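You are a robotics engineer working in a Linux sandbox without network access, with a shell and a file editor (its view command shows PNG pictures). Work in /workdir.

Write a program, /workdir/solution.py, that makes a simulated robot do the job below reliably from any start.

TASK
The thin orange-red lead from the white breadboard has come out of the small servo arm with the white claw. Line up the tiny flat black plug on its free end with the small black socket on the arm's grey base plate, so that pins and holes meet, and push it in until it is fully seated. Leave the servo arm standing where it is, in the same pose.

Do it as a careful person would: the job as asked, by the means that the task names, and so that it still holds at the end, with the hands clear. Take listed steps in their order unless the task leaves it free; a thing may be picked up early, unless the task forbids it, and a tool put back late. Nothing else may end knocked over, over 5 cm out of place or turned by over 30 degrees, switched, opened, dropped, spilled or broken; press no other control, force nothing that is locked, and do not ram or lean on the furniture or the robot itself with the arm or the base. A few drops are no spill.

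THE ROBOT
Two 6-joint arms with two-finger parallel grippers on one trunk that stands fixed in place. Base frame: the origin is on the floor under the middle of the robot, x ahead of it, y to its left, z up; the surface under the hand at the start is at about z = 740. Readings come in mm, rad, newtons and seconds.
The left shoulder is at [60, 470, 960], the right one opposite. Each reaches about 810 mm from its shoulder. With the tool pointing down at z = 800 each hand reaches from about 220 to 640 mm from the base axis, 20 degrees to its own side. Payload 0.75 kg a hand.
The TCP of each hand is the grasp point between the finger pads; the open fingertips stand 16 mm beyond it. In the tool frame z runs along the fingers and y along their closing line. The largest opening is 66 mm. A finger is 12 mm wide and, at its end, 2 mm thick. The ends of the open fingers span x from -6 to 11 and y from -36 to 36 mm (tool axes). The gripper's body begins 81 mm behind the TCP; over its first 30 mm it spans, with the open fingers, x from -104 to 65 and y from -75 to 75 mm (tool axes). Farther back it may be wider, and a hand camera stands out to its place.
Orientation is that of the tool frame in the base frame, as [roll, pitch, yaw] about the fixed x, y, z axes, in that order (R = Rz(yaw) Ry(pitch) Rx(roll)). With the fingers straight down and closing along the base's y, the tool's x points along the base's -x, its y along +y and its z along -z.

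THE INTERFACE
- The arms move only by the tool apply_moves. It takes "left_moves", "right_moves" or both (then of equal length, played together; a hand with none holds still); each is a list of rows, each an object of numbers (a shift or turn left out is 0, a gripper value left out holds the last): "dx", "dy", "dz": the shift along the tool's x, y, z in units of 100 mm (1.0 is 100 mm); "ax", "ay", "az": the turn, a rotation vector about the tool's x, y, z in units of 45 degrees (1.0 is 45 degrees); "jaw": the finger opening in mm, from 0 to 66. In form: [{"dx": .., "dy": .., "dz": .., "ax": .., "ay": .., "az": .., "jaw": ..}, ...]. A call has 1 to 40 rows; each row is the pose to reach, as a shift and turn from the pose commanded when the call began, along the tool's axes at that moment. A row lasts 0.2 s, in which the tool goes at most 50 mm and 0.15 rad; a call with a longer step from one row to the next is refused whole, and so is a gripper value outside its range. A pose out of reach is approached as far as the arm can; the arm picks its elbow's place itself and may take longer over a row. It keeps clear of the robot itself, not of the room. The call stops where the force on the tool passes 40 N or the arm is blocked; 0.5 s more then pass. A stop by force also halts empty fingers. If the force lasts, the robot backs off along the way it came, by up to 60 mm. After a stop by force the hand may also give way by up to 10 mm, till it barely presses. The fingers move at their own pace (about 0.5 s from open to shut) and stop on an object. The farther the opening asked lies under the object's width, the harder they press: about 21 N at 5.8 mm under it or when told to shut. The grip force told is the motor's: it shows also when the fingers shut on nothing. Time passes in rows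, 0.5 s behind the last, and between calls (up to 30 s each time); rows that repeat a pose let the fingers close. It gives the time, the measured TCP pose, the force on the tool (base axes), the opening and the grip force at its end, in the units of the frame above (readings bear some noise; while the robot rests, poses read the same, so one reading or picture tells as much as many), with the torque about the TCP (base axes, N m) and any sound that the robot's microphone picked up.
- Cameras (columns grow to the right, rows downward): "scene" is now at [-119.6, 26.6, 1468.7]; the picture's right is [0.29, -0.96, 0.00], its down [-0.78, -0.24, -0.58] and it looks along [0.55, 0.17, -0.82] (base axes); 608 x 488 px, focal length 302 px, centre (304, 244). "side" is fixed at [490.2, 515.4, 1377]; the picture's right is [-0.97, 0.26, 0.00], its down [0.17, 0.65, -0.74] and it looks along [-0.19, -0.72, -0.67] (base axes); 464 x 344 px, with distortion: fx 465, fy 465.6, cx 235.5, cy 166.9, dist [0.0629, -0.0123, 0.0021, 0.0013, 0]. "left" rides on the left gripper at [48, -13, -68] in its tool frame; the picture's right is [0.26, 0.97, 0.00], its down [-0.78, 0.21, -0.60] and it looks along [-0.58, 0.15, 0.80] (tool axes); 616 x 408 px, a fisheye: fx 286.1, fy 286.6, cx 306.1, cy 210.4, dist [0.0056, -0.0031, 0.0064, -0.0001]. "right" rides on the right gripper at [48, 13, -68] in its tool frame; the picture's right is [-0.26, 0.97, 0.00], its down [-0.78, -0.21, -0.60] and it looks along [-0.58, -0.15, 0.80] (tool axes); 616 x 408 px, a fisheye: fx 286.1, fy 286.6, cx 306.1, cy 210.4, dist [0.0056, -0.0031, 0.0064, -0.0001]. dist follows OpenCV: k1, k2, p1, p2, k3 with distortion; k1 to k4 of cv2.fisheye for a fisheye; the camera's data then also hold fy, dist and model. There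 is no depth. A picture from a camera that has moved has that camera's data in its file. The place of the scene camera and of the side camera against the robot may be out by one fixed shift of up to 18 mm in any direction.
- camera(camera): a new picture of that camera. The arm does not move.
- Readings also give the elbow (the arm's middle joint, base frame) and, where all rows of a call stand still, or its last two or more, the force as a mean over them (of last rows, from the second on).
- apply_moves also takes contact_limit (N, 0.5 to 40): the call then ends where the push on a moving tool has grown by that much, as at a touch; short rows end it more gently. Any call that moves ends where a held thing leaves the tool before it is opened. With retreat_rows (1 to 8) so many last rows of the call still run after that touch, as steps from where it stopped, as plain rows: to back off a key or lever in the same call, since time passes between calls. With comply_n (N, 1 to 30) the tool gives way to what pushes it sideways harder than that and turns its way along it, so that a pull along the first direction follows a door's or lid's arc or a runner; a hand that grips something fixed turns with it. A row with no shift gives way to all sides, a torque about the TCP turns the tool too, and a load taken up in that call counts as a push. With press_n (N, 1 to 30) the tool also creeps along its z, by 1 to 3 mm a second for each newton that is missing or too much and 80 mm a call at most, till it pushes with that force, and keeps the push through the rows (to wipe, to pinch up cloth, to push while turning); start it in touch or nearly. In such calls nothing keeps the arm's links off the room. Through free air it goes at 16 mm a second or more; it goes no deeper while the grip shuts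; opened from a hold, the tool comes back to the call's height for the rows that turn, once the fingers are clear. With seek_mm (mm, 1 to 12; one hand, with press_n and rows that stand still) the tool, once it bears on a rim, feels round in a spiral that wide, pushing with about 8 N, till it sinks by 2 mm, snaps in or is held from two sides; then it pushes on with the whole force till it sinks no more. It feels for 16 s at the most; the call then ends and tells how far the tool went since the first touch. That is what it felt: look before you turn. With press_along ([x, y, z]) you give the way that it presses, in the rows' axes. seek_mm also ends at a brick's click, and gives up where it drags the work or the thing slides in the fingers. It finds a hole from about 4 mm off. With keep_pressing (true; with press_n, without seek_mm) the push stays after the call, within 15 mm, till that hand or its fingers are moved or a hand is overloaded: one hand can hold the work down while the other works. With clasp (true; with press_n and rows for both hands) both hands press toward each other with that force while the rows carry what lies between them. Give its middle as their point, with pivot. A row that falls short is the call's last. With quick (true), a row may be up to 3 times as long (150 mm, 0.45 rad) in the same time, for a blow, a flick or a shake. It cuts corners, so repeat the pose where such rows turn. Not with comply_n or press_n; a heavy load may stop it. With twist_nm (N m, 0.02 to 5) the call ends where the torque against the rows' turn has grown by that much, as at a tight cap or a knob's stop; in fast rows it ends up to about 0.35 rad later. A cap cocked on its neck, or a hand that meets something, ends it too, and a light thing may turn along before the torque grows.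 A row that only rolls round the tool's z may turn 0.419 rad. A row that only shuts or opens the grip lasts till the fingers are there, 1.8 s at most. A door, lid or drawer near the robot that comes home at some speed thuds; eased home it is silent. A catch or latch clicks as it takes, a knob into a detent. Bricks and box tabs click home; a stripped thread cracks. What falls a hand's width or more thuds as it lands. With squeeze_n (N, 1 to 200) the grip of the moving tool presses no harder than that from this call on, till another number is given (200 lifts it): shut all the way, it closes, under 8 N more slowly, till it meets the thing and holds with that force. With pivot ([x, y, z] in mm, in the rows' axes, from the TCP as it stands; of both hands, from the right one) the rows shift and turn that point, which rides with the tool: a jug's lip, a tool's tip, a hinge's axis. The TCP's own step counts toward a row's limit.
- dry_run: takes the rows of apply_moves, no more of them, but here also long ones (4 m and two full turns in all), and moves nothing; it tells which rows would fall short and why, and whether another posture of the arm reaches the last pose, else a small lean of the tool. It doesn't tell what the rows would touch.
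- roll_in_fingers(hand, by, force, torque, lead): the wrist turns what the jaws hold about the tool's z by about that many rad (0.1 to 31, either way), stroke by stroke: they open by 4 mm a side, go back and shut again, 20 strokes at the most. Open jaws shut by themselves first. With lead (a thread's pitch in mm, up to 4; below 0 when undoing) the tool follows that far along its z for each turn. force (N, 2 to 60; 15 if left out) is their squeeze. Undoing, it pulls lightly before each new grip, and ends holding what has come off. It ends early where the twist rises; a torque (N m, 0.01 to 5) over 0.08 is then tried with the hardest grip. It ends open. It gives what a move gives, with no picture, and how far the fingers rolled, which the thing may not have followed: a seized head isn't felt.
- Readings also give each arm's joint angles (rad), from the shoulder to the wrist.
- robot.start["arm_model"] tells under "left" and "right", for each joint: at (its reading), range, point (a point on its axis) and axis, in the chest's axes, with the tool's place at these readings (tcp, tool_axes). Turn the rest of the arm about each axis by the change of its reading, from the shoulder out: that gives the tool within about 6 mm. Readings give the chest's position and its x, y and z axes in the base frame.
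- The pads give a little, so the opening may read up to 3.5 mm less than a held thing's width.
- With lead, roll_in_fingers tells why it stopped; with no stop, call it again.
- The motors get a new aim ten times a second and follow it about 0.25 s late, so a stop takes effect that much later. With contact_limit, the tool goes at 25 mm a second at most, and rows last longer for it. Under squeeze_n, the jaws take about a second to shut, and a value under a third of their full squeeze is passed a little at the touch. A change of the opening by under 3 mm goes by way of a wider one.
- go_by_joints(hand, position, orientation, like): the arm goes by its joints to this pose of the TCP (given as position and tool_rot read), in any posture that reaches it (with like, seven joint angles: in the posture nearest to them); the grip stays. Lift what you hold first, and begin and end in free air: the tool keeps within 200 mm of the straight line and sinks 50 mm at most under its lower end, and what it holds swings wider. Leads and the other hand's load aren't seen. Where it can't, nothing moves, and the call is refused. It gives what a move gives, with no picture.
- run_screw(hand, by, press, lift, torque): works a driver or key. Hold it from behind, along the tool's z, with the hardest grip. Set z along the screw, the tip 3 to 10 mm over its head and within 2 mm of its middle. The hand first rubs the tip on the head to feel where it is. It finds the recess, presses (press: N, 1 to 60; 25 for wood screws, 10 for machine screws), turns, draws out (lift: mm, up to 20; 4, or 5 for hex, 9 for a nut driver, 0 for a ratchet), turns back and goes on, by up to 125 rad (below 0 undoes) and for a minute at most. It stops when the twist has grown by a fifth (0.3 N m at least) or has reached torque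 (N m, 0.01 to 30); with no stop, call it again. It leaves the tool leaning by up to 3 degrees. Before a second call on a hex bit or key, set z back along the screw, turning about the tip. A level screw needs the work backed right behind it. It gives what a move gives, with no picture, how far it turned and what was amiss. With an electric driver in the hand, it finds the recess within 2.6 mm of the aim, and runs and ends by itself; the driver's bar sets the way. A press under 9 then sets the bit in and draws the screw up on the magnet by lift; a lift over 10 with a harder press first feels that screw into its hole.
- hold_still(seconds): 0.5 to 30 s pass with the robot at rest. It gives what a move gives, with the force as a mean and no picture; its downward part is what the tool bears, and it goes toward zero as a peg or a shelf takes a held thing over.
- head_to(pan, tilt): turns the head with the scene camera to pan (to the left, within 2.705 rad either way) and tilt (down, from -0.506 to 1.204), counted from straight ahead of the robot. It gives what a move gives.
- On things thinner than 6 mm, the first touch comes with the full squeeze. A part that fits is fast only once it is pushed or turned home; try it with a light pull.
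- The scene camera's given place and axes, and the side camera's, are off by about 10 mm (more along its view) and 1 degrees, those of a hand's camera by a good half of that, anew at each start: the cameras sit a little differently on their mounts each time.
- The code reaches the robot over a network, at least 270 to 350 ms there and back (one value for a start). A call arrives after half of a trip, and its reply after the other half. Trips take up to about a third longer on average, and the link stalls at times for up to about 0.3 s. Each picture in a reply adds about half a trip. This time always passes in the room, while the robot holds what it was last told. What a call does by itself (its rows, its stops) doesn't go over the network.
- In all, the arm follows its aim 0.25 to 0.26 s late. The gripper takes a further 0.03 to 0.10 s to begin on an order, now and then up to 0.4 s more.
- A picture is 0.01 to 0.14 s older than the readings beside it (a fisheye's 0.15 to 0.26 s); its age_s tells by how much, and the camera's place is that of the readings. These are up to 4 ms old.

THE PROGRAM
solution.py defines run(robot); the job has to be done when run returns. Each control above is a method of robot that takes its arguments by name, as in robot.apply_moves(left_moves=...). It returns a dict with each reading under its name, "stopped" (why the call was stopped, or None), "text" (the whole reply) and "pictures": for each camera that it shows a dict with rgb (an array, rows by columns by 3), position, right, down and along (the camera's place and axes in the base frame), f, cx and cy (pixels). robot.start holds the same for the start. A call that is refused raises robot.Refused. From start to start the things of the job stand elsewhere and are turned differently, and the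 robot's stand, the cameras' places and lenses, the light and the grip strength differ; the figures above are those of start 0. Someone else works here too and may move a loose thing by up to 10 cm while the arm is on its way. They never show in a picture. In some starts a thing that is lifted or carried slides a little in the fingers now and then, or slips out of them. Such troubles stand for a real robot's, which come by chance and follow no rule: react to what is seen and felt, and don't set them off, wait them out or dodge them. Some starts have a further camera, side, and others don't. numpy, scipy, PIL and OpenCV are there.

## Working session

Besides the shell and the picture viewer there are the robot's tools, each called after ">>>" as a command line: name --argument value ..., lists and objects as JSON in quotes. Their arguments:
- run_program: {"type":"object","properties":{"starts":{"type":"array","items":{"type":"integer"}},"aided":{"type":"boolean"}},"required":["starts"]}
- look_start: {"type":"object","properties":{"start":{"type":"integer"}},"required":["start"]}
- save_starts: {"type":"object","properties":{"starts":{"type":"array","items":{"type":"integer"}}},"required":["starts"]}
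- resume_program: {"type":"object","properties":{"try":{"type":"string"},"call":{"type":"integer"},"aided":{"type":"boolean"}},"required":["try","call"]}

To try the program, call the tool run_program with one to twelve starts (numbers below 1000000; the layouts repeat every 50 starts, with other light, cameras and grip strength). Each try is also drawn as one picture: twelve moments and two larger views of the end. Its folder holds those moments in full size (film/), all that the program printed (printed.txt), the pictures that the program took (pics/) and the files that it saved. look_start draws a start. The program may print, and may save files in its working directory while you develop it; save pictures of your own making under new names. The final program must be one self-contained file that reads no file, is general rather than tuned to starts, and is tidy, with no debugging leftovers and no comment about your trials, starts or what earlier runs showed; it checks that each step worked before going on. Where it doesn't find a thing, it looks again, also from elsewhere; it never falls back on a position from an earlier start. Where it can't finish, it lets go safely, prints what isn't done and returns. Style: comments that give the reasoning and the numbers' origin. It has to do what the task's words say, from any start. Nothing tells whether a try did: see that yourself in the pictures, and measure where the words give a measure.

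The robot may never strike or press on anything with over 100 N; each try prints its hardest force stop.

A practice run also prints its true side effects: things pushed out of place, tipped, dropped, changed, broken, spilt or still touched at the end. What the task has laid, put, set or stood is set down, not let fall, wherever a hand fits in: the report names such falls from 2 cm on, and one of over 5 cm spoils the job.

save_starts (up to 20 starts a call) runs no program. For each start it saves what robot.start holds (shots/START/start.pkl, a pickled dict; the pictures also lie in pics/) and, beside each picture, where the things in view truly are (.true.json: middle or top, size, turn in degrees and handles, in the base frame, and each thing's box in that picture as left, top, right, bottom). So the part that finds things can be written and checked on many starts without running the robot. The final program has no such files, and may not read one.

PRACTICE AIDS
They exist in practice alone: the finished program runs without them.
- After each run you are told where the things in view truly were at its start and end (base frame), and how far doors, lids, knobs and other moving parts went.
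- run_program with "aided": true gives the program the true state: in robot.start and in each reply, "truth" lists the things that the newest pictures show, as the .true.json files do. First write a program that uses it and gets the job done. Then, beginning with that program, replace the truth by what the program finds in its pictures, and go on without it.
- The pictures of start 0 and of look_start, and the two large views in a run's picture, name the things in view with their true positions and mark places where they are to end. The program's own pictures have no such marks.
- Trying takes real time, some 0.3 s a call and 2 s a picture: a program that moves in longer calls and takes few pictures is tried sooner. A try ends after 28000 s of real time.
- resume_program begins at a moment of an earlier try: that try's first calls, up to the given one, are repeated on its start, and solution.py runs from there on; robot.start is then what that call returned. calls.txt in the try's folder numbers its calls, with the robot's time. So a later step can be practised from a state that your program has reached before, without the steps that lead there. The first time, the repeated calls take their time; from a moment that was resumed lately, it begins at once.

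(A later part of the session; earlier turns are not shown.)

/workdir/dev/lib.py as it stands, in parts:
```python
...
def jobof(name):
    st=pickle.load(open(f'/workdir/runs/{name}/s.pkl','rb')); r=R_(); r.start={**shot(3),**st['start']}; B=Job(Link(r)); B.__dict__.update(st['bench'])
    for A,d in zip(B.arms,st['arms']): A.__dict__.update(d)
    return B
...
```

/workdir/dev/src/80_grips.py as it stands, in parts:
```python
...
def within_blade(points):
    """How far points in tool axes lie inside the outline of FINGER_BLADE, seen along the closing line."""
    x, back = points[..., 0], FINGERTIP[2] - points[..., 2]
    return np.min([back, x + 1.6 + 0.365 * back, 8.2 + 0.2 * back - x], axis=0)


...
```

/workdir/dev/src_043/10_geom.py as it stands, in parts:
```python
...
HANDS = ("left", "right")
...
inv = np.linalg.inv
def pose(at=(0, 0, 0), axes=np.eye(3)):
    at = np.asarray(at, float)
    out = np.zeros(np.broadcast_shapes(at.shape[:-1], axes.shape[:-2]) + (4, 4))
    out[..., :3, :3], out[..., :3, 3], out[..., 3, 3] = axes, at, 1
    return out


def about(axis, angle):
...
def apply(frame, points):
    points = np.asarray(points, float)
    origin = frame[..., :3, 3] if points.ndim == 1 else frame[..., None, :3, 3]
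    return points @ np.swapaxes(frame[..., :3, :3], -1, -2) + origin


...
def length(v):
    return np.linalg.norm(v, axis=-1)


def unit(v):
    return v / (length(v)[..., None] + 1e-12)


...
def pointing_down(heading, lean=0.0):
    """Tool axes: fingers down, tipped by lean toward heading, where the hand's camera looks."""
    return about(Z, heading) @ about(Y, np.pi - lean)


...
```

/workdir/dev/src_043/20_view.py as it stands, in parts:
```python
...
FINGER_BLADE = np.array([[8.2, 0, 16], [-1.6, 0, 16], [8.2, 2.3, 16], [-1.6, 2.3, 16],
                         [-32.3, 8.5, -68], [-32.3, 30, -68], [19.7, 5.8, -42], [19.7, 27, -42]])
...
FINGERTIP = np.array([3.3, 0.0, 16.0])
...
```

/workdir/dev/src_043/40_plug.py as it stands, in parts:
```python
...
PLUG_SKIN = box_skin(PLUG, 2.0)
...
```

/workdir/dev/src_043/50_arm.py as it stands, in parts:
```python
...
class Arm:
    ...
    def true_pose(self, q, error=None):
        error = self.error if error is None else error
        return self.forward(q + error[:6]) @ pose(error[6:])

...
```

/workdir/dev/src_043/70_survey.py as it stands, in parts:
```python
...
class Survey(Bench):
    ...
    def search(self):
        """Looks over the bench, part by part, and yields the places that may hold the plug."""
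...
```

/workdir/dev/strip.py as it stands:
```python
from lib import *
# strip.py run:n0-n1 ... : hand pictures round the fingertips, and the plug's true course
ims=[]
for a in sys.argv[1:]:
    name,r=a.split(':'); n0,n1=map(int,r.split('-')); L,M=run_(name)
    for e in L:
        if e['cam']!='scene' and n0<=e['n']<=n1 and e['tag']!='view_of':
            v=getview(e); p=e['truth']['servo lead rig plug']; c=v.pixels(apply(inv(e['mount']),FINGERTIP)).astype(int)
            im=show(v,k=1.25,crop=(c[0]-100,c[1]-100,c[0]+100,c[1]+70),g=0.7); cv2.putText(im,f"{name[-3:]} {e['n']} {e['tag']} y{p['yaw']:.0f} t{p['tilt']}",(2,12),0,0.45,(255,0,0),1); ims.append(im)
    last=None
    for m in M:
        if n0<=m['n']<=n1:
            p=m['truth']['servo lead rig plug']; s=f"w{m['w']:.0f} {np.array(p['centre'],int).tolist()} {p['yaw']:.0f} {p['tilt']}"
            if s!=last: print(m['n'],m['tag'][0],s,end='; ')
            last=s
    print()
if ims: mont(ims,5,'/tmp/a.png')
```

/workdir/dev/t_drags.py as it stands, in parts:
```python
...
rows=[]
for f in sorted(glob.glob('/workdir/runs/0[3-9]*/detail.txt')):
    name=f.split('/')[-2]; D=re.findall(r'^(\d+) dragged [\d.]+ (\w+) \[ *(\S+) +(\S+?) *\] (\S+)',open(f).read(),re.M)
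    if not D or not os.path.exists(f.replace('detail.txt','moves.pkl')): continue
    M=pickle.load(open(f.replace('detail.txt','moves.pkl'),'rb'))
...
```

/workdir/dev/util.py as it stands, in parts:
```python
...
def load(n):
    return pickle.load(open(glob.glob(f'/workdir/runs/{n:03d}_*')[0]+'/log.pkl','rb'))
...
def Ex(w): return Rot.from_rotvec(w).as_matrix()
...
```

>>> run_program --starts '[107,157,167,162]' --aided true

```text
start 107: the program ran to its end; ended at 748 s after 380 calls; force stops 0; side effects: none; picture: runs/044_start107/film.png
truly, at the start (base frame, mm): servo lead rig plug middle [501.0, 182.0, 746.0], turned -157.0 degrees; servo claw rig middle [433.0, 1.0, 765.0], turned 112.0 degrees; claw turntable middle [436.0, 2.0, 815.0], turned to -0.0 degrees (shut -75.0, open 75.0); claw finger middle [399.0, 137.0, 828.0], turned to 17.5 degrees (shut 0.0, open 35.0); claw thumb middle [363.0, 122.0, 828.0], turned to 17.5 degrees (shut 0.0, open 35.0); claw boom middle [424.0, 48.0, 826.0], turned to -0.0 degrees (shut -25.0, open 50.0); claw wrist middle [401.0, 96.0, 815.0], turned to 0.0 degrees (shut -75.0, open 75.0); pan knob middle [524.0, 319.0, 769.0], turned to 0.0 degrees (shut -150.0, open 150.0); roll knob middle [544.0, 294.0, 769.0], turned to -0.0 degrees (shut -150.0, open 150.0); tilt knob middle [563.0, 269.0, 769.0], turned to -50.0 degrees (shut -150.0, open 150.0); knob board middle [572.0, 287.0, 760.0], turned -52.0 degrees; crocodile clip middle [600.0, 362.0, 800.0], turned -142.0 degrees; claw wire middle [616.0, 344.0, 798.0]; roll wire middle [603.0, 366.0, 793.0]; pan wire middle [605.0, 365.0, 794.0]; tilt wire middle [649.0, 330.0, 801.0]
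truly, at the end (base frame, mm): servo lead rig plug middle [547.0, 2.0, 749.0], turned 116.0 degrees; servo claw rig middle [433.0, 1.0, 765.0], turned 112.0 degrees; crocodile clip middle [600.0, 362.0, 800.0], turned -143.0 degrees; stripboard middle [525.0, -595.0, 748.0], turned -84.0 degrees; knob board middle [572.0, 287.0, 760.0], turned -52.0 degrees; pliers middle [607.0, -615.0, 748.0], turned -94.0 degrees; weight disc middle [649.0, 363.0, 768.0], turned -102.0 degrees; claw finger middle [399.0, 137.0, 827.0], turned to 17.5 degrees (shut 0.0, open 35.0); breadboard middle [685.0, 369.0, 806.0], turned -143.0 degrees; claw thumb middle [363.0, 122.0, 827.0], turned to 17.5 degrees (shut 0.0, open 35.0); crocodile clip middle [657.0, 287.0, 793.0], turned -143.0 degrees; fibreboard base plate middle [682.0, 451.0, 742.0], turned -113.0 degrees; claw wrist middle [401.0, 96.0, 814.0], turned to 0.3 degrees (shut -75.0, open 75.0); test cube middle [700.0, -335.0, 748.0], turned -78.0 degrees; screw dish middle [730.0, -410.0, 753.0], turned -90.0 degrees
truly, parts that move: claw turntable turns from -75 (shut) to 75 (open) degrees: -0 at the start, -0 to -0 on the way, 0 at the end; claw finger turns from 0 (shut) to 35 (open) degrees: 17.5 at the start, 17.5 to 17.5 on the way, 17.5 at the end; claw thumb turns from 0 (shut) to 35 (open) degrees: 17.5 at the start, 17.5 to 17.5 on the way, 17.5 at the end; claw boom turns from -25 (shut) to 50 (open) degrees: -0 at the start, -0.7 to -0 on the way, -0.7 at the end; claw wrist turns from -75 (shut) to 75 (open) degrees: 0 at the start, 0 to 0.3 on the way, 0.3 at the end; pan knob turns from -150 (shut) to 150 (open) degrees: 0 at the start, 0 to 0 on the way, -0 at the end; roll knob turns from -150 (shut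) to 150 (open) degrees: -0 at the start, -0 to -0 on the way, -0 at the end; tilt knob turns from -150 (shut) to 150 (open) degrees: -50 at the start, -50 to -50 on the way, -50 at the end
stored s.pkl 31
[41] [496.4 177.7 746.5] yaw -157 tilt 0 46 grip none
lead 0.9 1.0
dragged 6.64 left [  36.9 -164.9] -25.0
[76] [537.5   2.5 745.2] yaw -119 tilt 2 46 grip 3.0 right w3 lean 27 open 22
slack 11.95
held 2.0 [-2.5 -0.  -1.3] [ 0.   0.3 -0. ] 0.5
slack 11.94
held 2.0 [0. 0. 0.] [0. 0. 0.] 0.0
[219] the plug does not show between the fingers @sight_held<new<plug_in<attempt
[250] close views show no plug near [537.   4. 750.] @inspect<new<find_plug<attempt
[264] close views show no plug near [542.  -1. 748.] @inspect<new<find_plug<attempt
[277] close views show no plug near [497. 179. 746.] @inspect<new<find_plug<attempt
[293] close views show no plug near [625. 222. 746.] @inspect<new<find_plug<attempt
[309] close views show no plug near [589. 242. 746.] @inspect<new<find_plug<attempt
[325] close views show no plug near [524. 338. 746.] @inspect<new<find_plug<attempt
[341] close views show no plug near [524. 323. 746.] @inspect<new<find_plug<attempt
[349] close views show no plug near [748. 225. 746.] @inspect<new<find_plug<attempt
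[371] close views show no plug near [624. 204. 746.] @inspect<new<find_plug<attempt
[372] the right hand cannot get a view of [427.  -2. 748.] @view_of<inspect<new<find_plug
[379] no lead runs toward [427.  -2. 740.] @find_lead<find_plug<attempt<run
[379] the plug is nowhere to be seen @find_plug<attempt<run<run
Not done: the plug is not in its socket.
END 380 747.6 TRUE [547.0, 2.0, 749.0] inrig [ -41.8 -106.1    9. ] yaw 116.0 tilt 55

start 157: the program ran to its end; ended at 565 s after 241 calls; force stops 1, the hardest at 40 N; side effects: none; picture: runs/044_start157/film.png
truly, at the start (base frame, mm): servo lead rig plug middle [501.0, 182.0, 746.0], turned -157.0 degrees; servo claw rig middle [433.0, 1.0, 765.0], turned 112.0 degrees; claw turntable middle [436.0, 2.0, 815.0], turned to -0.0 degrees (shut -75.0, open 75.0); claw boom middle [424.0, 48.0, 826.0], turned to -0.0 degrees (shut -25.0, open 50.0); claw finger middle [399.0, 137.0, 828.0], turned to 17.5 degrees (shut 0.0, open 35.0); claw thumb middle [363.0, 122.0, 828.0], turned to 17.5 degrees (shut 0.0, open 35.0); claw wrist middle [401.0, 96.0, 815.0], turned to 0.0 degrees (shut -75.0, open 75.0); pan knob middle [524.0, 319.0, 769.0], turned to 0.0 degrees (shut -150.0, open 150.0); knob board middle [572.0, 287.0, 760.0], turned -52.0 degrees; crocodile clip middle [600.0, 362.0, 800.0], turned -142.0 degrees; claw wire middle [616.0, 344.0, 798.0]; roll wire middle [603.0, 366.0, 793.0]; pan wire middle [605.0, 365.0, 794.0]; tilt wire middle [649.0, 330.0, 801.0]; crocodile clip middle [658.0, 288.0, 793.0], turned -142.0 degrees; servo lead middle [648.0, 238.0, 758.0]
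truly, at the end (base frame, mm): servo lead rig plug middle [585.0, -34.0, 746.0], turned -79.0 degrees; servo claw rig middle [433.0, 1.0, 765.0], turned 112.0 degrees; stripboard middle [525.0, -595.0, 748.0], turned -84.0 degrees; pliers middle [607.0, -615.0, 748.0], turned -94.0 degrees; knob board middle [572.0, 287.0, 760.0], turned -52.0 degrees; weight disc middle [648.0, 363.0, 768.0], turned -102.0 degrees; breadboard middle [684.0, 371.0, 806.0], turned -142.0 degrees; claw finger middle [399.0, 137.0, 828.0], turned to 17.5 degrees (shut 0.0, open 35.0); fibreboard base plate middle [682.0, 451.0, 742.0], turned -113.0 degrees; claw thumb middle [363.0, 122.0, 828.0], turned to 17.5 degrees (shut 0.0, open 35.0); claw wrist middle [401.0, 96.0, 815.0], turned to 0.0 degrees (shut -75.0, open 75.0); test cube middle [700.0, -335.0, 748.0], turned -78.0 degrees; screw dish middle [730.0, -410.0, 753.0], turned -90.0 degrees
truly, parts that move: claw turntable turns from -75 (shut) to 75 (open) degrees: -0 at the start, -0 to -0 on the way, -0 at the end; claw boom turns from -25 (shut) to 50 (open) degrees: -0 at the start, -0 to -0 on the way, -0 at the end; claw finger turns from 0 (shut) to 35 (open) degrees: 17.5 at the start, 17.5 to 17.5 on the way, 17.5 at the end; claw thumb turns from 0 (shut) to 35 (open) degrees: 17.5 at the start, 17.5 to 17.5 on the way, 17.5 at the end; claw wrist turns from -75 (shut) to 75 (open) degrees: 0 at the start, 0 to 0 on the way, 0 at the end; pan knob turns from -150 (shut) to 150 (open) degrees: 0 at the start, 0 to 0 on the way, 0 at the end; roll knob turns from -150 (shut) to 150 (open) degrees: -0 at the start, -0 to -0 on the way, -0 at the end; tilt knob turns from -150 (shut) to 150 (open) degrees: -50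 at the start, -50 to -50 on the way, -50 at the end
stored s.pkl 31
[41] [496.5 177.7 747.1] yaw -158 tilt 0 46 grip none
lead 0.0 0.0
[56] the lead has not come along @drag<new<attempt<run
[76] [494.3 162.2 747. ] yaw -164 tilt 22 46 grip none
lead 0.0 1.0
dragged 7.44 left [  38.5 -154.9] 0.0
[118] close views show no plug near [535.   8. 753.] @inspect<new<find_plug<attempt
[129] [571.  -17.  746.1] yaw -79 tilt 42 27 grip none
lead 0.0 0.41
dragged 10.45 left [-41.  -22.2] -50.0
[168] [573.9 -17.5 746.5] yaw -87 tilt 44 46 grip none
lead 0.0 1.0
dragged 8.62 left [-46.9 -23.7] -50.0
  [204] ['stopped in row 19 (right hand): the force on the tool passed its limit at 40 N (the readings are from after the stop); the commanded pose is now the measured one']
[205] the right hand did not get there: stopped in row 19 (right hand): the force on the tool passed its limit at 40 N (the readings are from after the stop); the commanded pose is now the measured one @play<_logged<follow<travel
lead 0.0 1.0
dragged 7.91 left [ 13.9 -66.4] 0.0
Not done: the plug is not in its socket.
END 241 564.4 TRUE [585.0, -34.0, 746.0] inrig [ -89.4 -127.8    6. ] yaw -79.0 tilt 45

start 167: the program ran to its end; ended at 189 s after 90 calls; force stops 0; side effects: none; picture: runs/044_start167/film.png
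truly, at the start (base frame, mm): servo lead rig plug middle [347.0, -22.0, 746.0], turned -37.0 degrees; servo claw rig middle [447.0, -98.0, 765.0], turned -148.0 degrees; claw finger middle [319.0, -154.0, 828.0], turned to 17.5 degrees (shut 0.0, open 35.0); claw thumb middle [339.0, -188.0, 828.0], turned to 17.5 degrees (shut 0.0, open 35.0); claw wrist middle [358.0, -145.0, 815.0], turned to 0.0 degrees (shut -75.0, open 75.0); claw boom middle [402.0, -115.0, 826.0], turned to -0.0 degrees (shut -25.0, open 50.0); claw turntable middle [445.0, -95.0, 815.0], turned to -0.0 degrees (shut -75.0, open 75.0); servo lead middle [536.0, 118.0, 766.0]; pan knob middle [524.0, 219.0, 769.0], turned to 0.0 degrees (shut -150.0, open 150.0); knob board middle [572.0, 187.0, 760.0], turned -52.0 degrees; crocodile clip middle [600.0, 262.0, 800.0], turned -142.0 degrees; claw wire middle [616.0, 244.0, 798.0]; roll wire middle [603.0, 266.0, 793.0]; pan wire middle [605.0, 265.0, 794.0]; crocodile clip middle [659.0, 188.0, 793.0], turned -142.0 degrees; tilt wire middle [649.0, 230.0, 801.0]
truly, at the end (base frame, mm): servo lead rig plug middle [502.0, -89.0, 762.0], turned -148.0 degrees; servo claw rig middle [447.0, -98.0, 765.0], turned -148.0 degrees; claw thumb middle [339.0, -188.0, 828.0], turned to 17.5 degrees (shut 0.0, open 35.0); claw finger middle [319.0, -154.0, 828.0], turned to 17.5 degrees (shut 0.0, open 35.0); stripboard middle [525.0, -695.0, 748.0], turned -84.0 degrees; crocodile clip middle [600.0, 262.0, 800.0], turned -142.0 degrees; claw wrist middle [359.0, -145.0, 815.0], turned to 0.0 degrees (shut -75.0, open 75.0); pan wire middle [605.0, 265.0, 794.0]; pan knob middle [524.0, 219.0, 769.0], turned to 0.0 degrees (shut -150.0,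 open 150.0); claw wire middle [616.0, 244.0, 798.0]; claw boom middle [402.0, -115.0, 826.0], turned to -0.1 degrees (shut -25.0, open 50.0); test cube middle [700.0, -435.0, 748.0], turned -78.0 degrees; roll knob middle [544.0, 194.0, 769.0], turned to 0.0 degrees (shut -150.0, open 150.0); pliers middle [607.0, -716.0, 748.0], turned -94.0 degrees; claw turntable middle [445.0, -95.0, 815.0], turned to 0.0 degrees (shut -75.0, open 75.0); weight disc middle [649.0, 263.0, 768.0], turned -102.0 degrees
truly, parts that move: claw finger turns from 0 (shut) to 35 (open) degrees: 17.5 at the start, 17.5 to 17.5 on the way, 17.5 at the end; claw thumb turns from 0 (shut) to 35 (open) degrees: 17.5 at the start, 17.5 to 17.5 on the way, 17.5 at the end; claw wrist turns from -75 (shut) to 75 (open) degrees: 0 at the start, 0 to 0 on the way, 0 at the end; claw boom turns from -25 (shut) to 50 (open) degrees: -0 at the start, -0.1 to -0 on the way, -0.1 at the end; claw turntable turns from -75 (shut) to 75 (open) degrees: -0 at the start, -0 to -0 on the way, 0 at the end; pan knob turns from -150 (shut) to 150 (open) degrees: 0 at the start, 0 to 0 on the way, 0 at the end; claw knob turns from -150 (shut) to 150 (open) degrees: 0 at the start, 0 to 0 on the way, 0 at the end; tilt knob turns from -150 (shut) to 150 (open) degrees: -50 at the start, -50 to -50 on the way, -50 at the end
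stored s.pkl 30
[41] [346.5 -24.2 745.4] yaw -37 tilt 22 46 grip 3.8 right w3 lean -11 open 17
  [72] ['heard: snap']
snapped at step 7
END 90 188.9 TRUE [502.0, -89.0, 762.0] inrig [-51.4  21.5  22. ] yaw -148.0 tilt 0

start 162: the program ran to its end; ended at 344 s after 164 calls; force stops 0; side effects: none; picture: runs/044_start162/film.png
truly, at the start (base frame, mm): servo lead rig plug middle [411.0, 97.0, 746.0], turned -97.0 degrees; servo claw rig middle [369.0, -105.0, 765.0], turned 75.0 degrees; claw turntable middle [372.0, -106.0, 815.0], turned to -0.0 degrees (shut -75.0, open 75.0); claw boom middle [390.0, -62.0, 826.0], turned to -0.0 degrees (shut -25.0, open 50.0); claw thumb middle [386.0, 34.0, 828.0], turned to 17.5 degrees (shut 0.0, open 35.0); claw finger middle [424.0, 24.0, 828.0], turned to 17.5 degrees (shut 0.0, open 35.0); claw wrist middle [401.0, -10.0, 815.0], turned to 0.0 degrees (shut -75.0, open 75.0); pan knob middle [474.0, 269.0, 769.0], turned to 0.0 degrees (shut -150.0, open 150.0); roll knob middle [494.0, 244.0, 769.0], turned to -0.0 degrees (shut -150.0, open 150.0); tilt knob middle [513.0, 219.0, 769.0], turned to -50.0 degrees (shut -150.0, open 150.0); knob board middle [522.0, 237.0, 760.0], turned -52.0 degrees; crocodile clip middle [550.0, 312.0, 800.0], turned -142.0 degrees; claw wire middle [566.0, 294.0, 798.0]; roll wire middle [553.0, 316.0, 793.0]; pan wire middle [555.0, 315.0, 794.0]; crocodile clip middle [608.0, 238.0, 793.0], turned -142.0 degrees
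truly, at the end (base frame, mm): servo lead rig plug middle [335.0, -150.0, 762.0], turned 75.0 degrees; servo claw rig middle [369.0, -105.0, 765.0], turned 75.0 degrees; stripboard middle [475.0, -645.0, 748.0], turned -84.0 degrees; weight disc middle [598.0, 314.0, 768.0], turned -102.0 degrees; pliers middle [557.0, -665.0, 748.0], turned -94.0 degrees; fibreboard base plate middle [632.0, 401.0, 742.0], turned -113.0 degrees; knob board middle [486.0, 215.0, 760.0], turned -74.0 degrees; breadboard middle [622.0, 249.0, 804.0], turned -164.0 degrees; test cube middle [650.0, -385.0, 748.0], turned -78.0 degrees; screw dish middle [680.0, -460.0, 753.0], turned -90.0 degrees; claw turntable middle [372.0, -106.0, 815.0], turned to 0.0 degrees (shut -75.0, open 75.0); claw boom middle [390.0, -62.0, 826.0], turned to -0.4 degrees (shut -25.0, open 50.0)
truly, parts that move: claw turntable turns from -75 (shut) to 75 (open) degrees: -0 at the start, -0 to -0 on the way, 0 at the end; claw boom turns from -25 (shut) to 50 (open) degrees: -0 at the start, -0.4 to -0 on the way, -0.4 at the end; claw thumb turns from 0 (shut) to 35 (open) degrees: 17.5 at the start, 17.5 to 17.5 on the way, 17.5 at the end; claw finger turns from 0 (shut) to 35 (open) degrees: 17.5 at the start, 17.5 to 17.5 on the way, 17.5 at the end; claw wrist turns from -75 (shut) to 75 (open) degrees: 0 at the start, 0 to 0.2 on the way, 0.2 at the end; pan knob turns from -150 (shut) to 150 (open) degrees: 0 at the start, 0 to 0 on the way, -0 at the end; roll knob turns from -150 (shut) to 150 (open) degrees: -0 at the start, -0 to -0 on the way, -0 at the end; tilt knob turns from -150 (shut) to 150 (open) degrees: -50 at the start, -50 to -50 on the way, -50 at the end
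stored s.pkl 30
[40] [409.7 100.7 746.6] yaw -95 tilt 2 46 grip 14.8 left w3 lean 40 open 17
lead 0.8 1.0
dragged 4.59 left [-137.1   13.3] -50.0
[75] [290.6 136.2 747. ] yaw -100 tilt 1 26 grip 5.4 right w3 lean 25 open 22
slack 11.98
  [146] ['heard: snap']
snapped at step 45
END 164 344.3 TRUE [335.0, -150.0, 762.0] inrig [-52.3  21.2  22. ] yaw 75.0 tilt 0
```

```bash
cd /workdir/runs; grep -v -E '^[0-9]+ (ins|moved|approach)' 044_start107/detail.txt | cut -c1-170| sed -n '4,24p'; grep -v -E '^[0-9]+ (ins|moved|approach)' 044_start162/detail.txt | cut -c1-170 | sed -n '4,20p'; cd ../dev; python strip.py 044_start107:86-105 044_start107:155-165 044_start107:215-222 044_start162:88-103 | cut -c1-900
```

```text
76 arch -6.3550567616392355 [537.5   2.5 745.2] yaw -119 tilt 2 TRUE [543.0, 8.0, 746.0] inrig [ -34.7 -104.6    6. ] yaw -120.0 tilt 2
94 held 2.0 [-0.34  0.14  1.75] [-0.12 -1.59  0.54] 0.9
94 held [530.2  -4.6 752.4] yaw -146 tilt 29 TRUE [536.0, 1.0, 751.0] inrig [-38.6 -95.5  11. ] yaw -150.0 tilt 28
95 seat 0.06262859338278115 [0. 0. 0. 0. 0. 0.]
97 held 2.0 [-0.03  0.04  0.39] [-0.18  0.07  0.04] 0.9090909090909091
97 held [447.6 -67.1 764.2] yaw 118 tilt 2 TRUE [456.0, -63.0, 762.0] inrig [-68.    2.6  22. ] yaw 119.0 tilt 9
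97 seat 0.05965884935130885 [0. 0. 0. 0. 0. 0.]
98 slack 11.948537053084877
101 socket [-0.59 -0.19 -0.29] [-0.68 -0.39 -0.25] 0.8349514563106796
101 hover [-55.9  21.3  29.2] yaw 0 tilt 1 TRUE [437.0, -58.0, 766.0] inrig [-56.2  18.4  26. ] yaw 112.0 tilt 9
158 held 2.0 [-2.52 -0.   -1.26] [ 0.01  0.29 -0.02] 0.5
158 held [450.1 -69.4 768.8] yaw 117 tilt 2 TRUE [459.0, -65.0, 767.0] inrig [-70.9   0.6  27. ] yaw 118.0 tilt 12
158 seat 0.07357169135284615 [0. 0. 0. 0. 0. 0.]
159 slack 11.935462973087098
162 socket [-0.33 -0.22 -0.26] [-0.76 -0.37 -0.19] 0.8235294117647058
162 hover [-57.5  20.4  31.3] yaw 0 tilt 1 TRUE [438.0, -60.0, 769.0] inrig [-58.4  18.2  29. ] yaw 112.0 tilt 10
219 held 2.0 [0. 0. 0.] [0. 0. 0.] 0.0
75 arch -6.853064075494666 [290.6 136.2 747. ] yaw -100 tilt 1 TRUE [292.0, 136.0, 746.0] inrig [212.9 136.8   6. ] yaw -101.0 tilt 0
93 held 2.0 [-0.96  0.   -0.42] [ 0.03 -0.03 -0.08] 0.75
93 held [288.2 126.3 756.7] yaw -127 tilt 32 TRUE [287.0, 128.0, 754.0] inrig [203.8 139.5  14. ] yaw -134.0 tilt 30
94 seat 0.0 [0. 0. 0. 0. 0. 0.]
96 held 2.0 [ 0.08 -0.    0.04] [ 0.05  0.   -0.12] 0.75
96 held [ 304.5 -111.5  775.5] yaw 118 tilt 14 TRUE [305.0, -114.0, 771.0] inrig [-25.3  59.5  31. ] yaw 118.0 tilt 22
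96 seat 0.0 [0. 0. 0. 0. 0. 0.]
97 slack 11.98107987163378
100 socket [0.55 1.12 0.96] [-0.16 -0.55 -0.26] 0.9193548387096774
100 hover [-59.8  22.3  29.2] yaw -0 tilt 1 TRUE [335.0, -158.0, 766.0] inrig [-60.   19.1  26. ] yaw 75.0 tilt 11
146 snapped at step 45
163 cyan 187.28653837131003
86 c w22 [543, 8, 746] -119 2; 92 g w2 [545, 14, 746] -151 28; 93 f w2 [536, 1, 751] -150 28; 96 f w2 [456, -63, 762] 119 9; 98 f w2 [430, -68, 765] 113 9; 99 f w2 [436, -60, 766] 112 9; 100 c w2 [436, -59, 766] 113 9; 102 c w2 [433, -54, 767] 112 8; 103 c w2 [434, -54, 764] 112 8; 104 c w2 [434, -53, 763] 112 8; 105 c w2 [435, -53, 763] 112 8; 
155 c w2 [436, -55, 763] 112 14; 156 c w2 [438, -60, 767] 112 13; 157 f w2 [458, -65, 767] 118 12; 159 f w2 [431, -72, 765] 112 10; 160 f w2 [437, -62, 768] 112 10; 161 c w2 [438, -60, 769] 112 10; 163 c w2 [436, -56, 769] 112 11; 164 c w2 [436, -55, 765] 112 11; 165 c w2 [435, -55, 763] 112 11; 
215 c w2 [433, -55, 764] 113 53; 216 c w2 [434, -55, 764] 113 45; 217 c w2 [436, -61, 767] 113 44; 218 f w2 [458, -63, 772] 118 44; 220 f w2 [456, -65, 771] 118 43; 221 f w2 [536, 12, 752] -151 59; 222 c w2 [537, 12, 750] -151 59; 
88 c w22 [292, 136, 746] -101 0; 90 c w21 [292, 136, 746] -101 0; 91 g w2 [291, 143, 746] -135 33; 92 f w2 [287, 128, 753] -134 31; 95 f w2 [305, -114, 771] 118 22; 97 f w2 [329, -167, 765] 76 11; 98 f w2 [334, -159, 764] 75 11; 99 c w2 [334, -158, 766] 75 11; 101 c w2 [336, -152, 767] 75 10; 102 c w2 [336, -151, 763] 75 11; 103 c w2 [337, -150, 763] 75 11; 
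```

View /tmp/a.png

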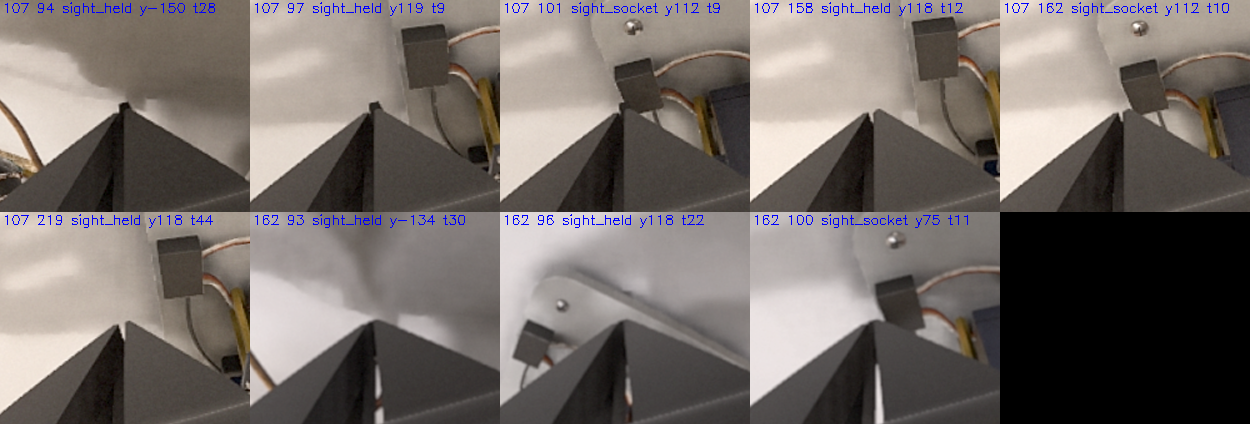

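```bash
cd /workdir/dev; cat > t_swing.py <<'E'
from lib import *
import os
out=[]
for f in sorted(glob.glob('/workdir/runs/0[3-9]*/detail.txt')):
    name=f.split('/')[-2]
    if not os.path.exists(f.replace('detail.txt','s.pkl')) or not os.path.exists(f.replace('detail.txt','moves.pkl')): continue
    M=pickle.load(open(f.replace('detail.txt','moves.pkl'),'rb'))
    if 'servo lead rig plug' not in M[-1]['truth']: continue
    B=jobof(name); txt=open(f).read(); H=[int(n) for n in re.findall(r'^(\d+) held \d',txt,re.M)]
    for i,m in enumerate(M):
        if m['tag']=='grip' and 1.5<m['w']<3.5 and m['n']+2 in H:
            a=B.arms[HANDS.index(m['hand'])]; P=lambda k:M[k]['truth']['servo lead rig plug']; T=lambda k:a.true_pose(M[k]['q'])
            if P(i-1)['tilt']>6: continue
            p0=pose(P(i-1)['centre'],about(Z,np.radians(P(i-1)['yaw']))); y=T(i)[:3,1]; y=y*np.sign(y@p0[:3,0])
            w=np.cross(p0[:3,0],y); w=unit(w)*np.arcsin(length(w)); R=Ex(w)@p0[:3,:3]
            K=[k for k in range(i,i+8) if k<len(M) and 1.5<M[k]['w']<3.5]
            def err(pv):
                e=0
                for k in K:
                    Q=T(k)[:3,:3]@T(i)[:3,:3].T@R@about(X,np.radians(pv)); e+=(np.degrees(np.arccos(Q[2,2]))-P(k)['tilt'])**2
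                return e/len(K)
            pv=min(range(-30,31),key=err)
            d=R.T@(np.array(P(i)['centre'])-P(i-1)['centre']-(apply(T(i),FINGERTIP)-apply(T(i-1),FINGERTIP)))
            d2=R.T@(np.array(P(i+1)['centre'])-P(i-1)['centre']-(apply(T(i+1),FINGERTIP)-apply(T(i-1),FINGERTIP)))
            hv=re.search(r'^(\d+) hover \[(.*?)\].*inrig \[(.*?)\]',txt[txt.index(f"{m['n']+2} held"):],re.M)
            he=(np.array(hv[3].split(),float)-np.array(hv[2].split(),float)) if hv and int(hv[1])<m['n']+12 else None
            lev=np.degrees(np.arcsin(R[2,1]))
            print(name[:3],name[9:],m['n'],m['hand'][0],'swing',np.degrees(p0[:3,:3].T@w)[1:].round(),'toolz',(R.T@T(i)[:3,2])[1].round(2),'cam',np.sign((R.T@T(i)[:3,0])[1]),'pivot',pv,f'({err(pv)**.5:.0f}) level {-lev:.0f}','slide',d[1:].round(1),d2[1:].round(1),'hover',he)
E
python t_swing.py
```

```text
033 50 165 l swing [-17.  30.] toolz 0.53 cam -1.0 pivot 3 (1) level 4 slide [2.2 0.3] [2.3 0.2] hover [-0.4  1.5 -2.3]
033 53 81 r swing [-2.  0.] toolz 0.75 cam -1.0 pivot 1 (0) level 0 slide [-0.6 -0.2] [-0.6  0.7] hover [ 0.2  0.4 -0.4]
033 57 169 r swing [ 31. -31.] toolz -0.51 cam 1.0 pivot 7 (1) level 8 slide [-0.2  1.5] [0.3 1.5] hover [ 0.2  0.3 -0.2]
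033 62 80 r swing [ 30. -27.] toolz -0.51 cam 1.0 pivot 4 (1) level 7 slide [-3.8 -0.9] [-3.8 -0.6] hover [-0.1 -1.4 -1.6]
036 61 54 l swing [-16.  17.] toolz -0.47 cam -1.0 pivot 3 (0) level 2 slide [-0.  -0.8] [-0.2 -1.1] hover [ 0.4 -0.3 -0.8]
036 66 58 r swing [15. 15.] toolz 0.65 cam -1.0 pivot -1 (1) level -2 slide [ 2.2 -0.1] [ 1.6 -0. ] hover None
036 69 173 r swing [-1. 14.] toolz -0.73 cam 1.0 pivot 5 (0) level 0 slide [-1.5 -0.3] [-0.6  0.1] hover [-0.2  1.1  0.7]
038 106 60 l swing [ 1. -0.] toolz 0.76 cam -1.0 pivot 1 (0) level 0 slide [0.4 0.2] [-0.2  0.3] hover [0.2 0.  0.6]
040 103 92 r swing [-4. 14.] toolz 0.4 cam -1.0 pivot -1 (0) level 0 slide [1.3 0.3] [1.7 0.2] hover [0.6 0.5 0. ]
040 112 88 r swing [ 30. -28.] toolz -0.44 cam 1.0 pivot 7 (1) level 7 slide [-2.2 -1.7] [-2.3 -1.5] hover [ 0.3 -2.3 -2.3]
044 107 92 r swing [ 30. -30.] toolz -0.43 cam 1.0 pivot 5 (0) level 7 slide [-3.  -1.4] [-3.  -1.1] hover [-0.3 -2.9 -3.2]
044 162 91 r swing [ 32. -28.] toolz -0.38 cam 1.0 pivot 8 (1) level 8 slide [-4.6 -0.7] [-4.6 -1.2] hover [-0.2 -3.2 -3.2]
```

```bash
cd /workdir/runs; grep -E '^[0-9]+ ins' 044_start107/detail.txt | head -42 | awk '{gsub(/[\[\],]/," "); printf "%s:%s,%s,%s F%s | ", $3,$4,$5,$6,$12}'; echo; cd ../dev; python strip.py 044_start107:102-156 | sed 's/ c w2//g'; cat > t1.py <<'E'
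from lib import *
for slide in (-2.5,0,2.5):
  for rise in (0,2):
    lean=np.radians(np.arange(-36,57,12)); tips=np.c_[slide+0*lean,0*lean,np.maximum(-1.5,6*np.abs(np.sin(lean))-3)+rise]
    held=inv(pose(axes=about(Z,np.pi/2))@pose(tips,pointing_down(0,lean))@pose(-FINGERTIP))
    print(slide,rise,((apply(held,PLUG_SKIN)-FINGER_BLADE[0])@[.9,0,.43]).max(axis=1).round(1), np.clip(0.5 + within_blade(apply(held, PLUG_SKIN)) / 2, 0, 1).mean(axis=1))
E
python t1.py
```

```text
0:1.75,2.5,7.61 F-5.9 | 1:1.62,1.,4.96 F5.6 | 2:2.2,1.08,3.23 F6.2 | 3:2.22,0.08,3.96 F0.1 | 4:1.18,-1.31,2.88 F6.4 | 5:0.54,-1.48,2.63 F6.2 | 6:0.58,-0.97,2.15 F7.3 | 7:0.62,-0.85,2.15 F7.6 | 8:0.03,-0.22,1.09 F10.6 | 9:-0.19,0.02,0.77 F11.8 | 10:0.39,-0.22,1.28 F10.1 | 11:0.79,-1.18,1.56 F9.1 | 12:0.73,-2.07,2.09 F8.0 | 13:0.54,-1.56,1.18 F-1.0 | 14:0.13,-0.95,1.12 F0.2 | 15:-0.15,-0.56,1.28 F-1.4 | 16:-0.08,-0.62,1.51 F-0.9 | 17:0.62,-1.27,1.04 F9.8 | 18:0.16,-0.37,1.15 F9.2 | 19:0.31,-0.9,1.03 F10.4 | 20:0.05,-0.76,2.51 F-0.5 | 21:0.2,-2.37,1.45 F5.6 | 22:0.28,-3.72,1.67 F2.1 | 23:-0.7,-3.01,1.1 F5.7 | 24:-0.51,-2.89,0.82 F8.9 | 25:0.29,-3.85,0.52 F11.6 | 26:0.49,-3.68,0.51 F11.1 | 27:0.23,-3.76,0.62 F11.3 | 28:0.49,-4.99,0.58 F10.1 | 29:0.75,-5.54,0.76 F10.2 | 30:0.64,-5.44,0.87 F-0.5 | 31:0.07,-4.24,0.95 F-1.2 | 32:0.08,-3.65,1.03 F0.4 | 33:0.56,-3.15,1.21 F-1.8 | 34:1.55,-3.78,0.7 F9.6 | 35:0.69,-2.75,0.58 F10.7 | 36:0.62,-3.3,0.51 F9.4 | 37:-0.59,2.41,1.24 F-6.4 | 38:-0.15,3.09,1.73 F-6.1 | 39:1.33,2.23,1.65 F4.1 | 40:1.19,2.64,0.95 F7.6 | 41:1.06,2.18,0.85 F7.7 | 
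102 [433, -54, 767] 112 8; 103 [434, -54, 764] 112 8; 104 [434, -53, 763] 112 8; 105 [435, -53, 763] 112 8; 106 [436, -53, 762] 113 8; 107 [437, -54, 762] 112 8; 108 [436, -54, 762] 112 6; 110 [436, -54, 761] 112 1; 111 [436, -55, 761] 112 1; 112 [436, -54, 762] 112 3; 113 [437, -54, 762] 112 6; 114 [438, -53, 762] 112 10; 115 [438, -53, 762] 112 2; 116 [437, -54, 762] 112 5; 117 [437, -54, 762] 111 10; 118 [437, -54, 763] 111 15; 119 [437, -54, 763] 111 20; 120 [437, -54, 763] 112 15; 121 [437, -54, 762] 112 8; 122 [438, -54, 763] 112 7; 123 [439, -53, 763] 112 7; 124 [440, -53, 763] 112 7; 125 [440, -54, 762] 112 7; 126 [440, -53, 762] 112 7; 127 [440, -53, 762] 112 8; 129 [440, -53, 762] 112 3; 130 [441, -52, 761] 112 2; 131 [441, -52, 761] 112 7; 132 [441, -52, 761] 112 0; 133 [441, -53, 762] 112 7; 134 [440, -53, 762] 111 12; 135 [439, -53, 763] 111 17; 136 [440, -52, 763] 112 20; 137 [439, -53, 763] 112 16; 138 [440, -53, 762] 112 9; 139 [435, -56, 763] 112 9; 140 [434, -55, 763] 112 9; 141 [434, -54, 763] 112 9; 142 [434, -54, 762] 112 9; 143 [435, -54, 762] 112 9; 146 [435, -55, 762] 112 4; 147 [436, -54, 761] 112 1; 148 [437, -54, 762] 112 4; 149 [436, -55, 762] 112 5; 150 [436, -55, 762] 112 12; 151 [436, -55, 763] 112 17; 152 [435, -55, 763] 112 22; 153 [436, -55, 763] 112 26; 154 [436, -55, 763] 112 21; 155 [436, -55, 763] 112 14; 156 [438, -60, 767] 112 13; 
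-2.5 0 [ 0.  -0.8  0.   0.7  1.1  2.   3.   3.7] [0.45 0.5  0.53 0.46 0.42 0.34 0.28 0.25]
-2.5 2 [-0.3 -0.7  0.5  1.5  2.3  3.5  4.7  5.6] [0.33 0.37 0.4  0.35 0.32 0.26 0.21 0.18]
0 0 [2.5 1.7 2.5 2.9 3.1 3.6 4.2 4.4] [0.37 0.42 0.48 0.5  0.5  0.43 0.37 0.33]
0 2 [2.1 1.8 2.9 3.8 4.3 5.1 5.9 6.3] [0.28 0.33 0.37 0.38 0.38 0.33 0.28 0.24]
2.5 0 [4.9 4.2 4.9 5.2 5.  5.2 5.4 5.1] [0.28 0.33 0.4  0.43 0.49 0.48 0.43 0.41]
2.5 2 [4.6 4.3 5.4 6.  6.3 6.7 7.1 7. ] [0.21 0.25 0.31 0.33 0.37 0.35 0.31 0.29]
```

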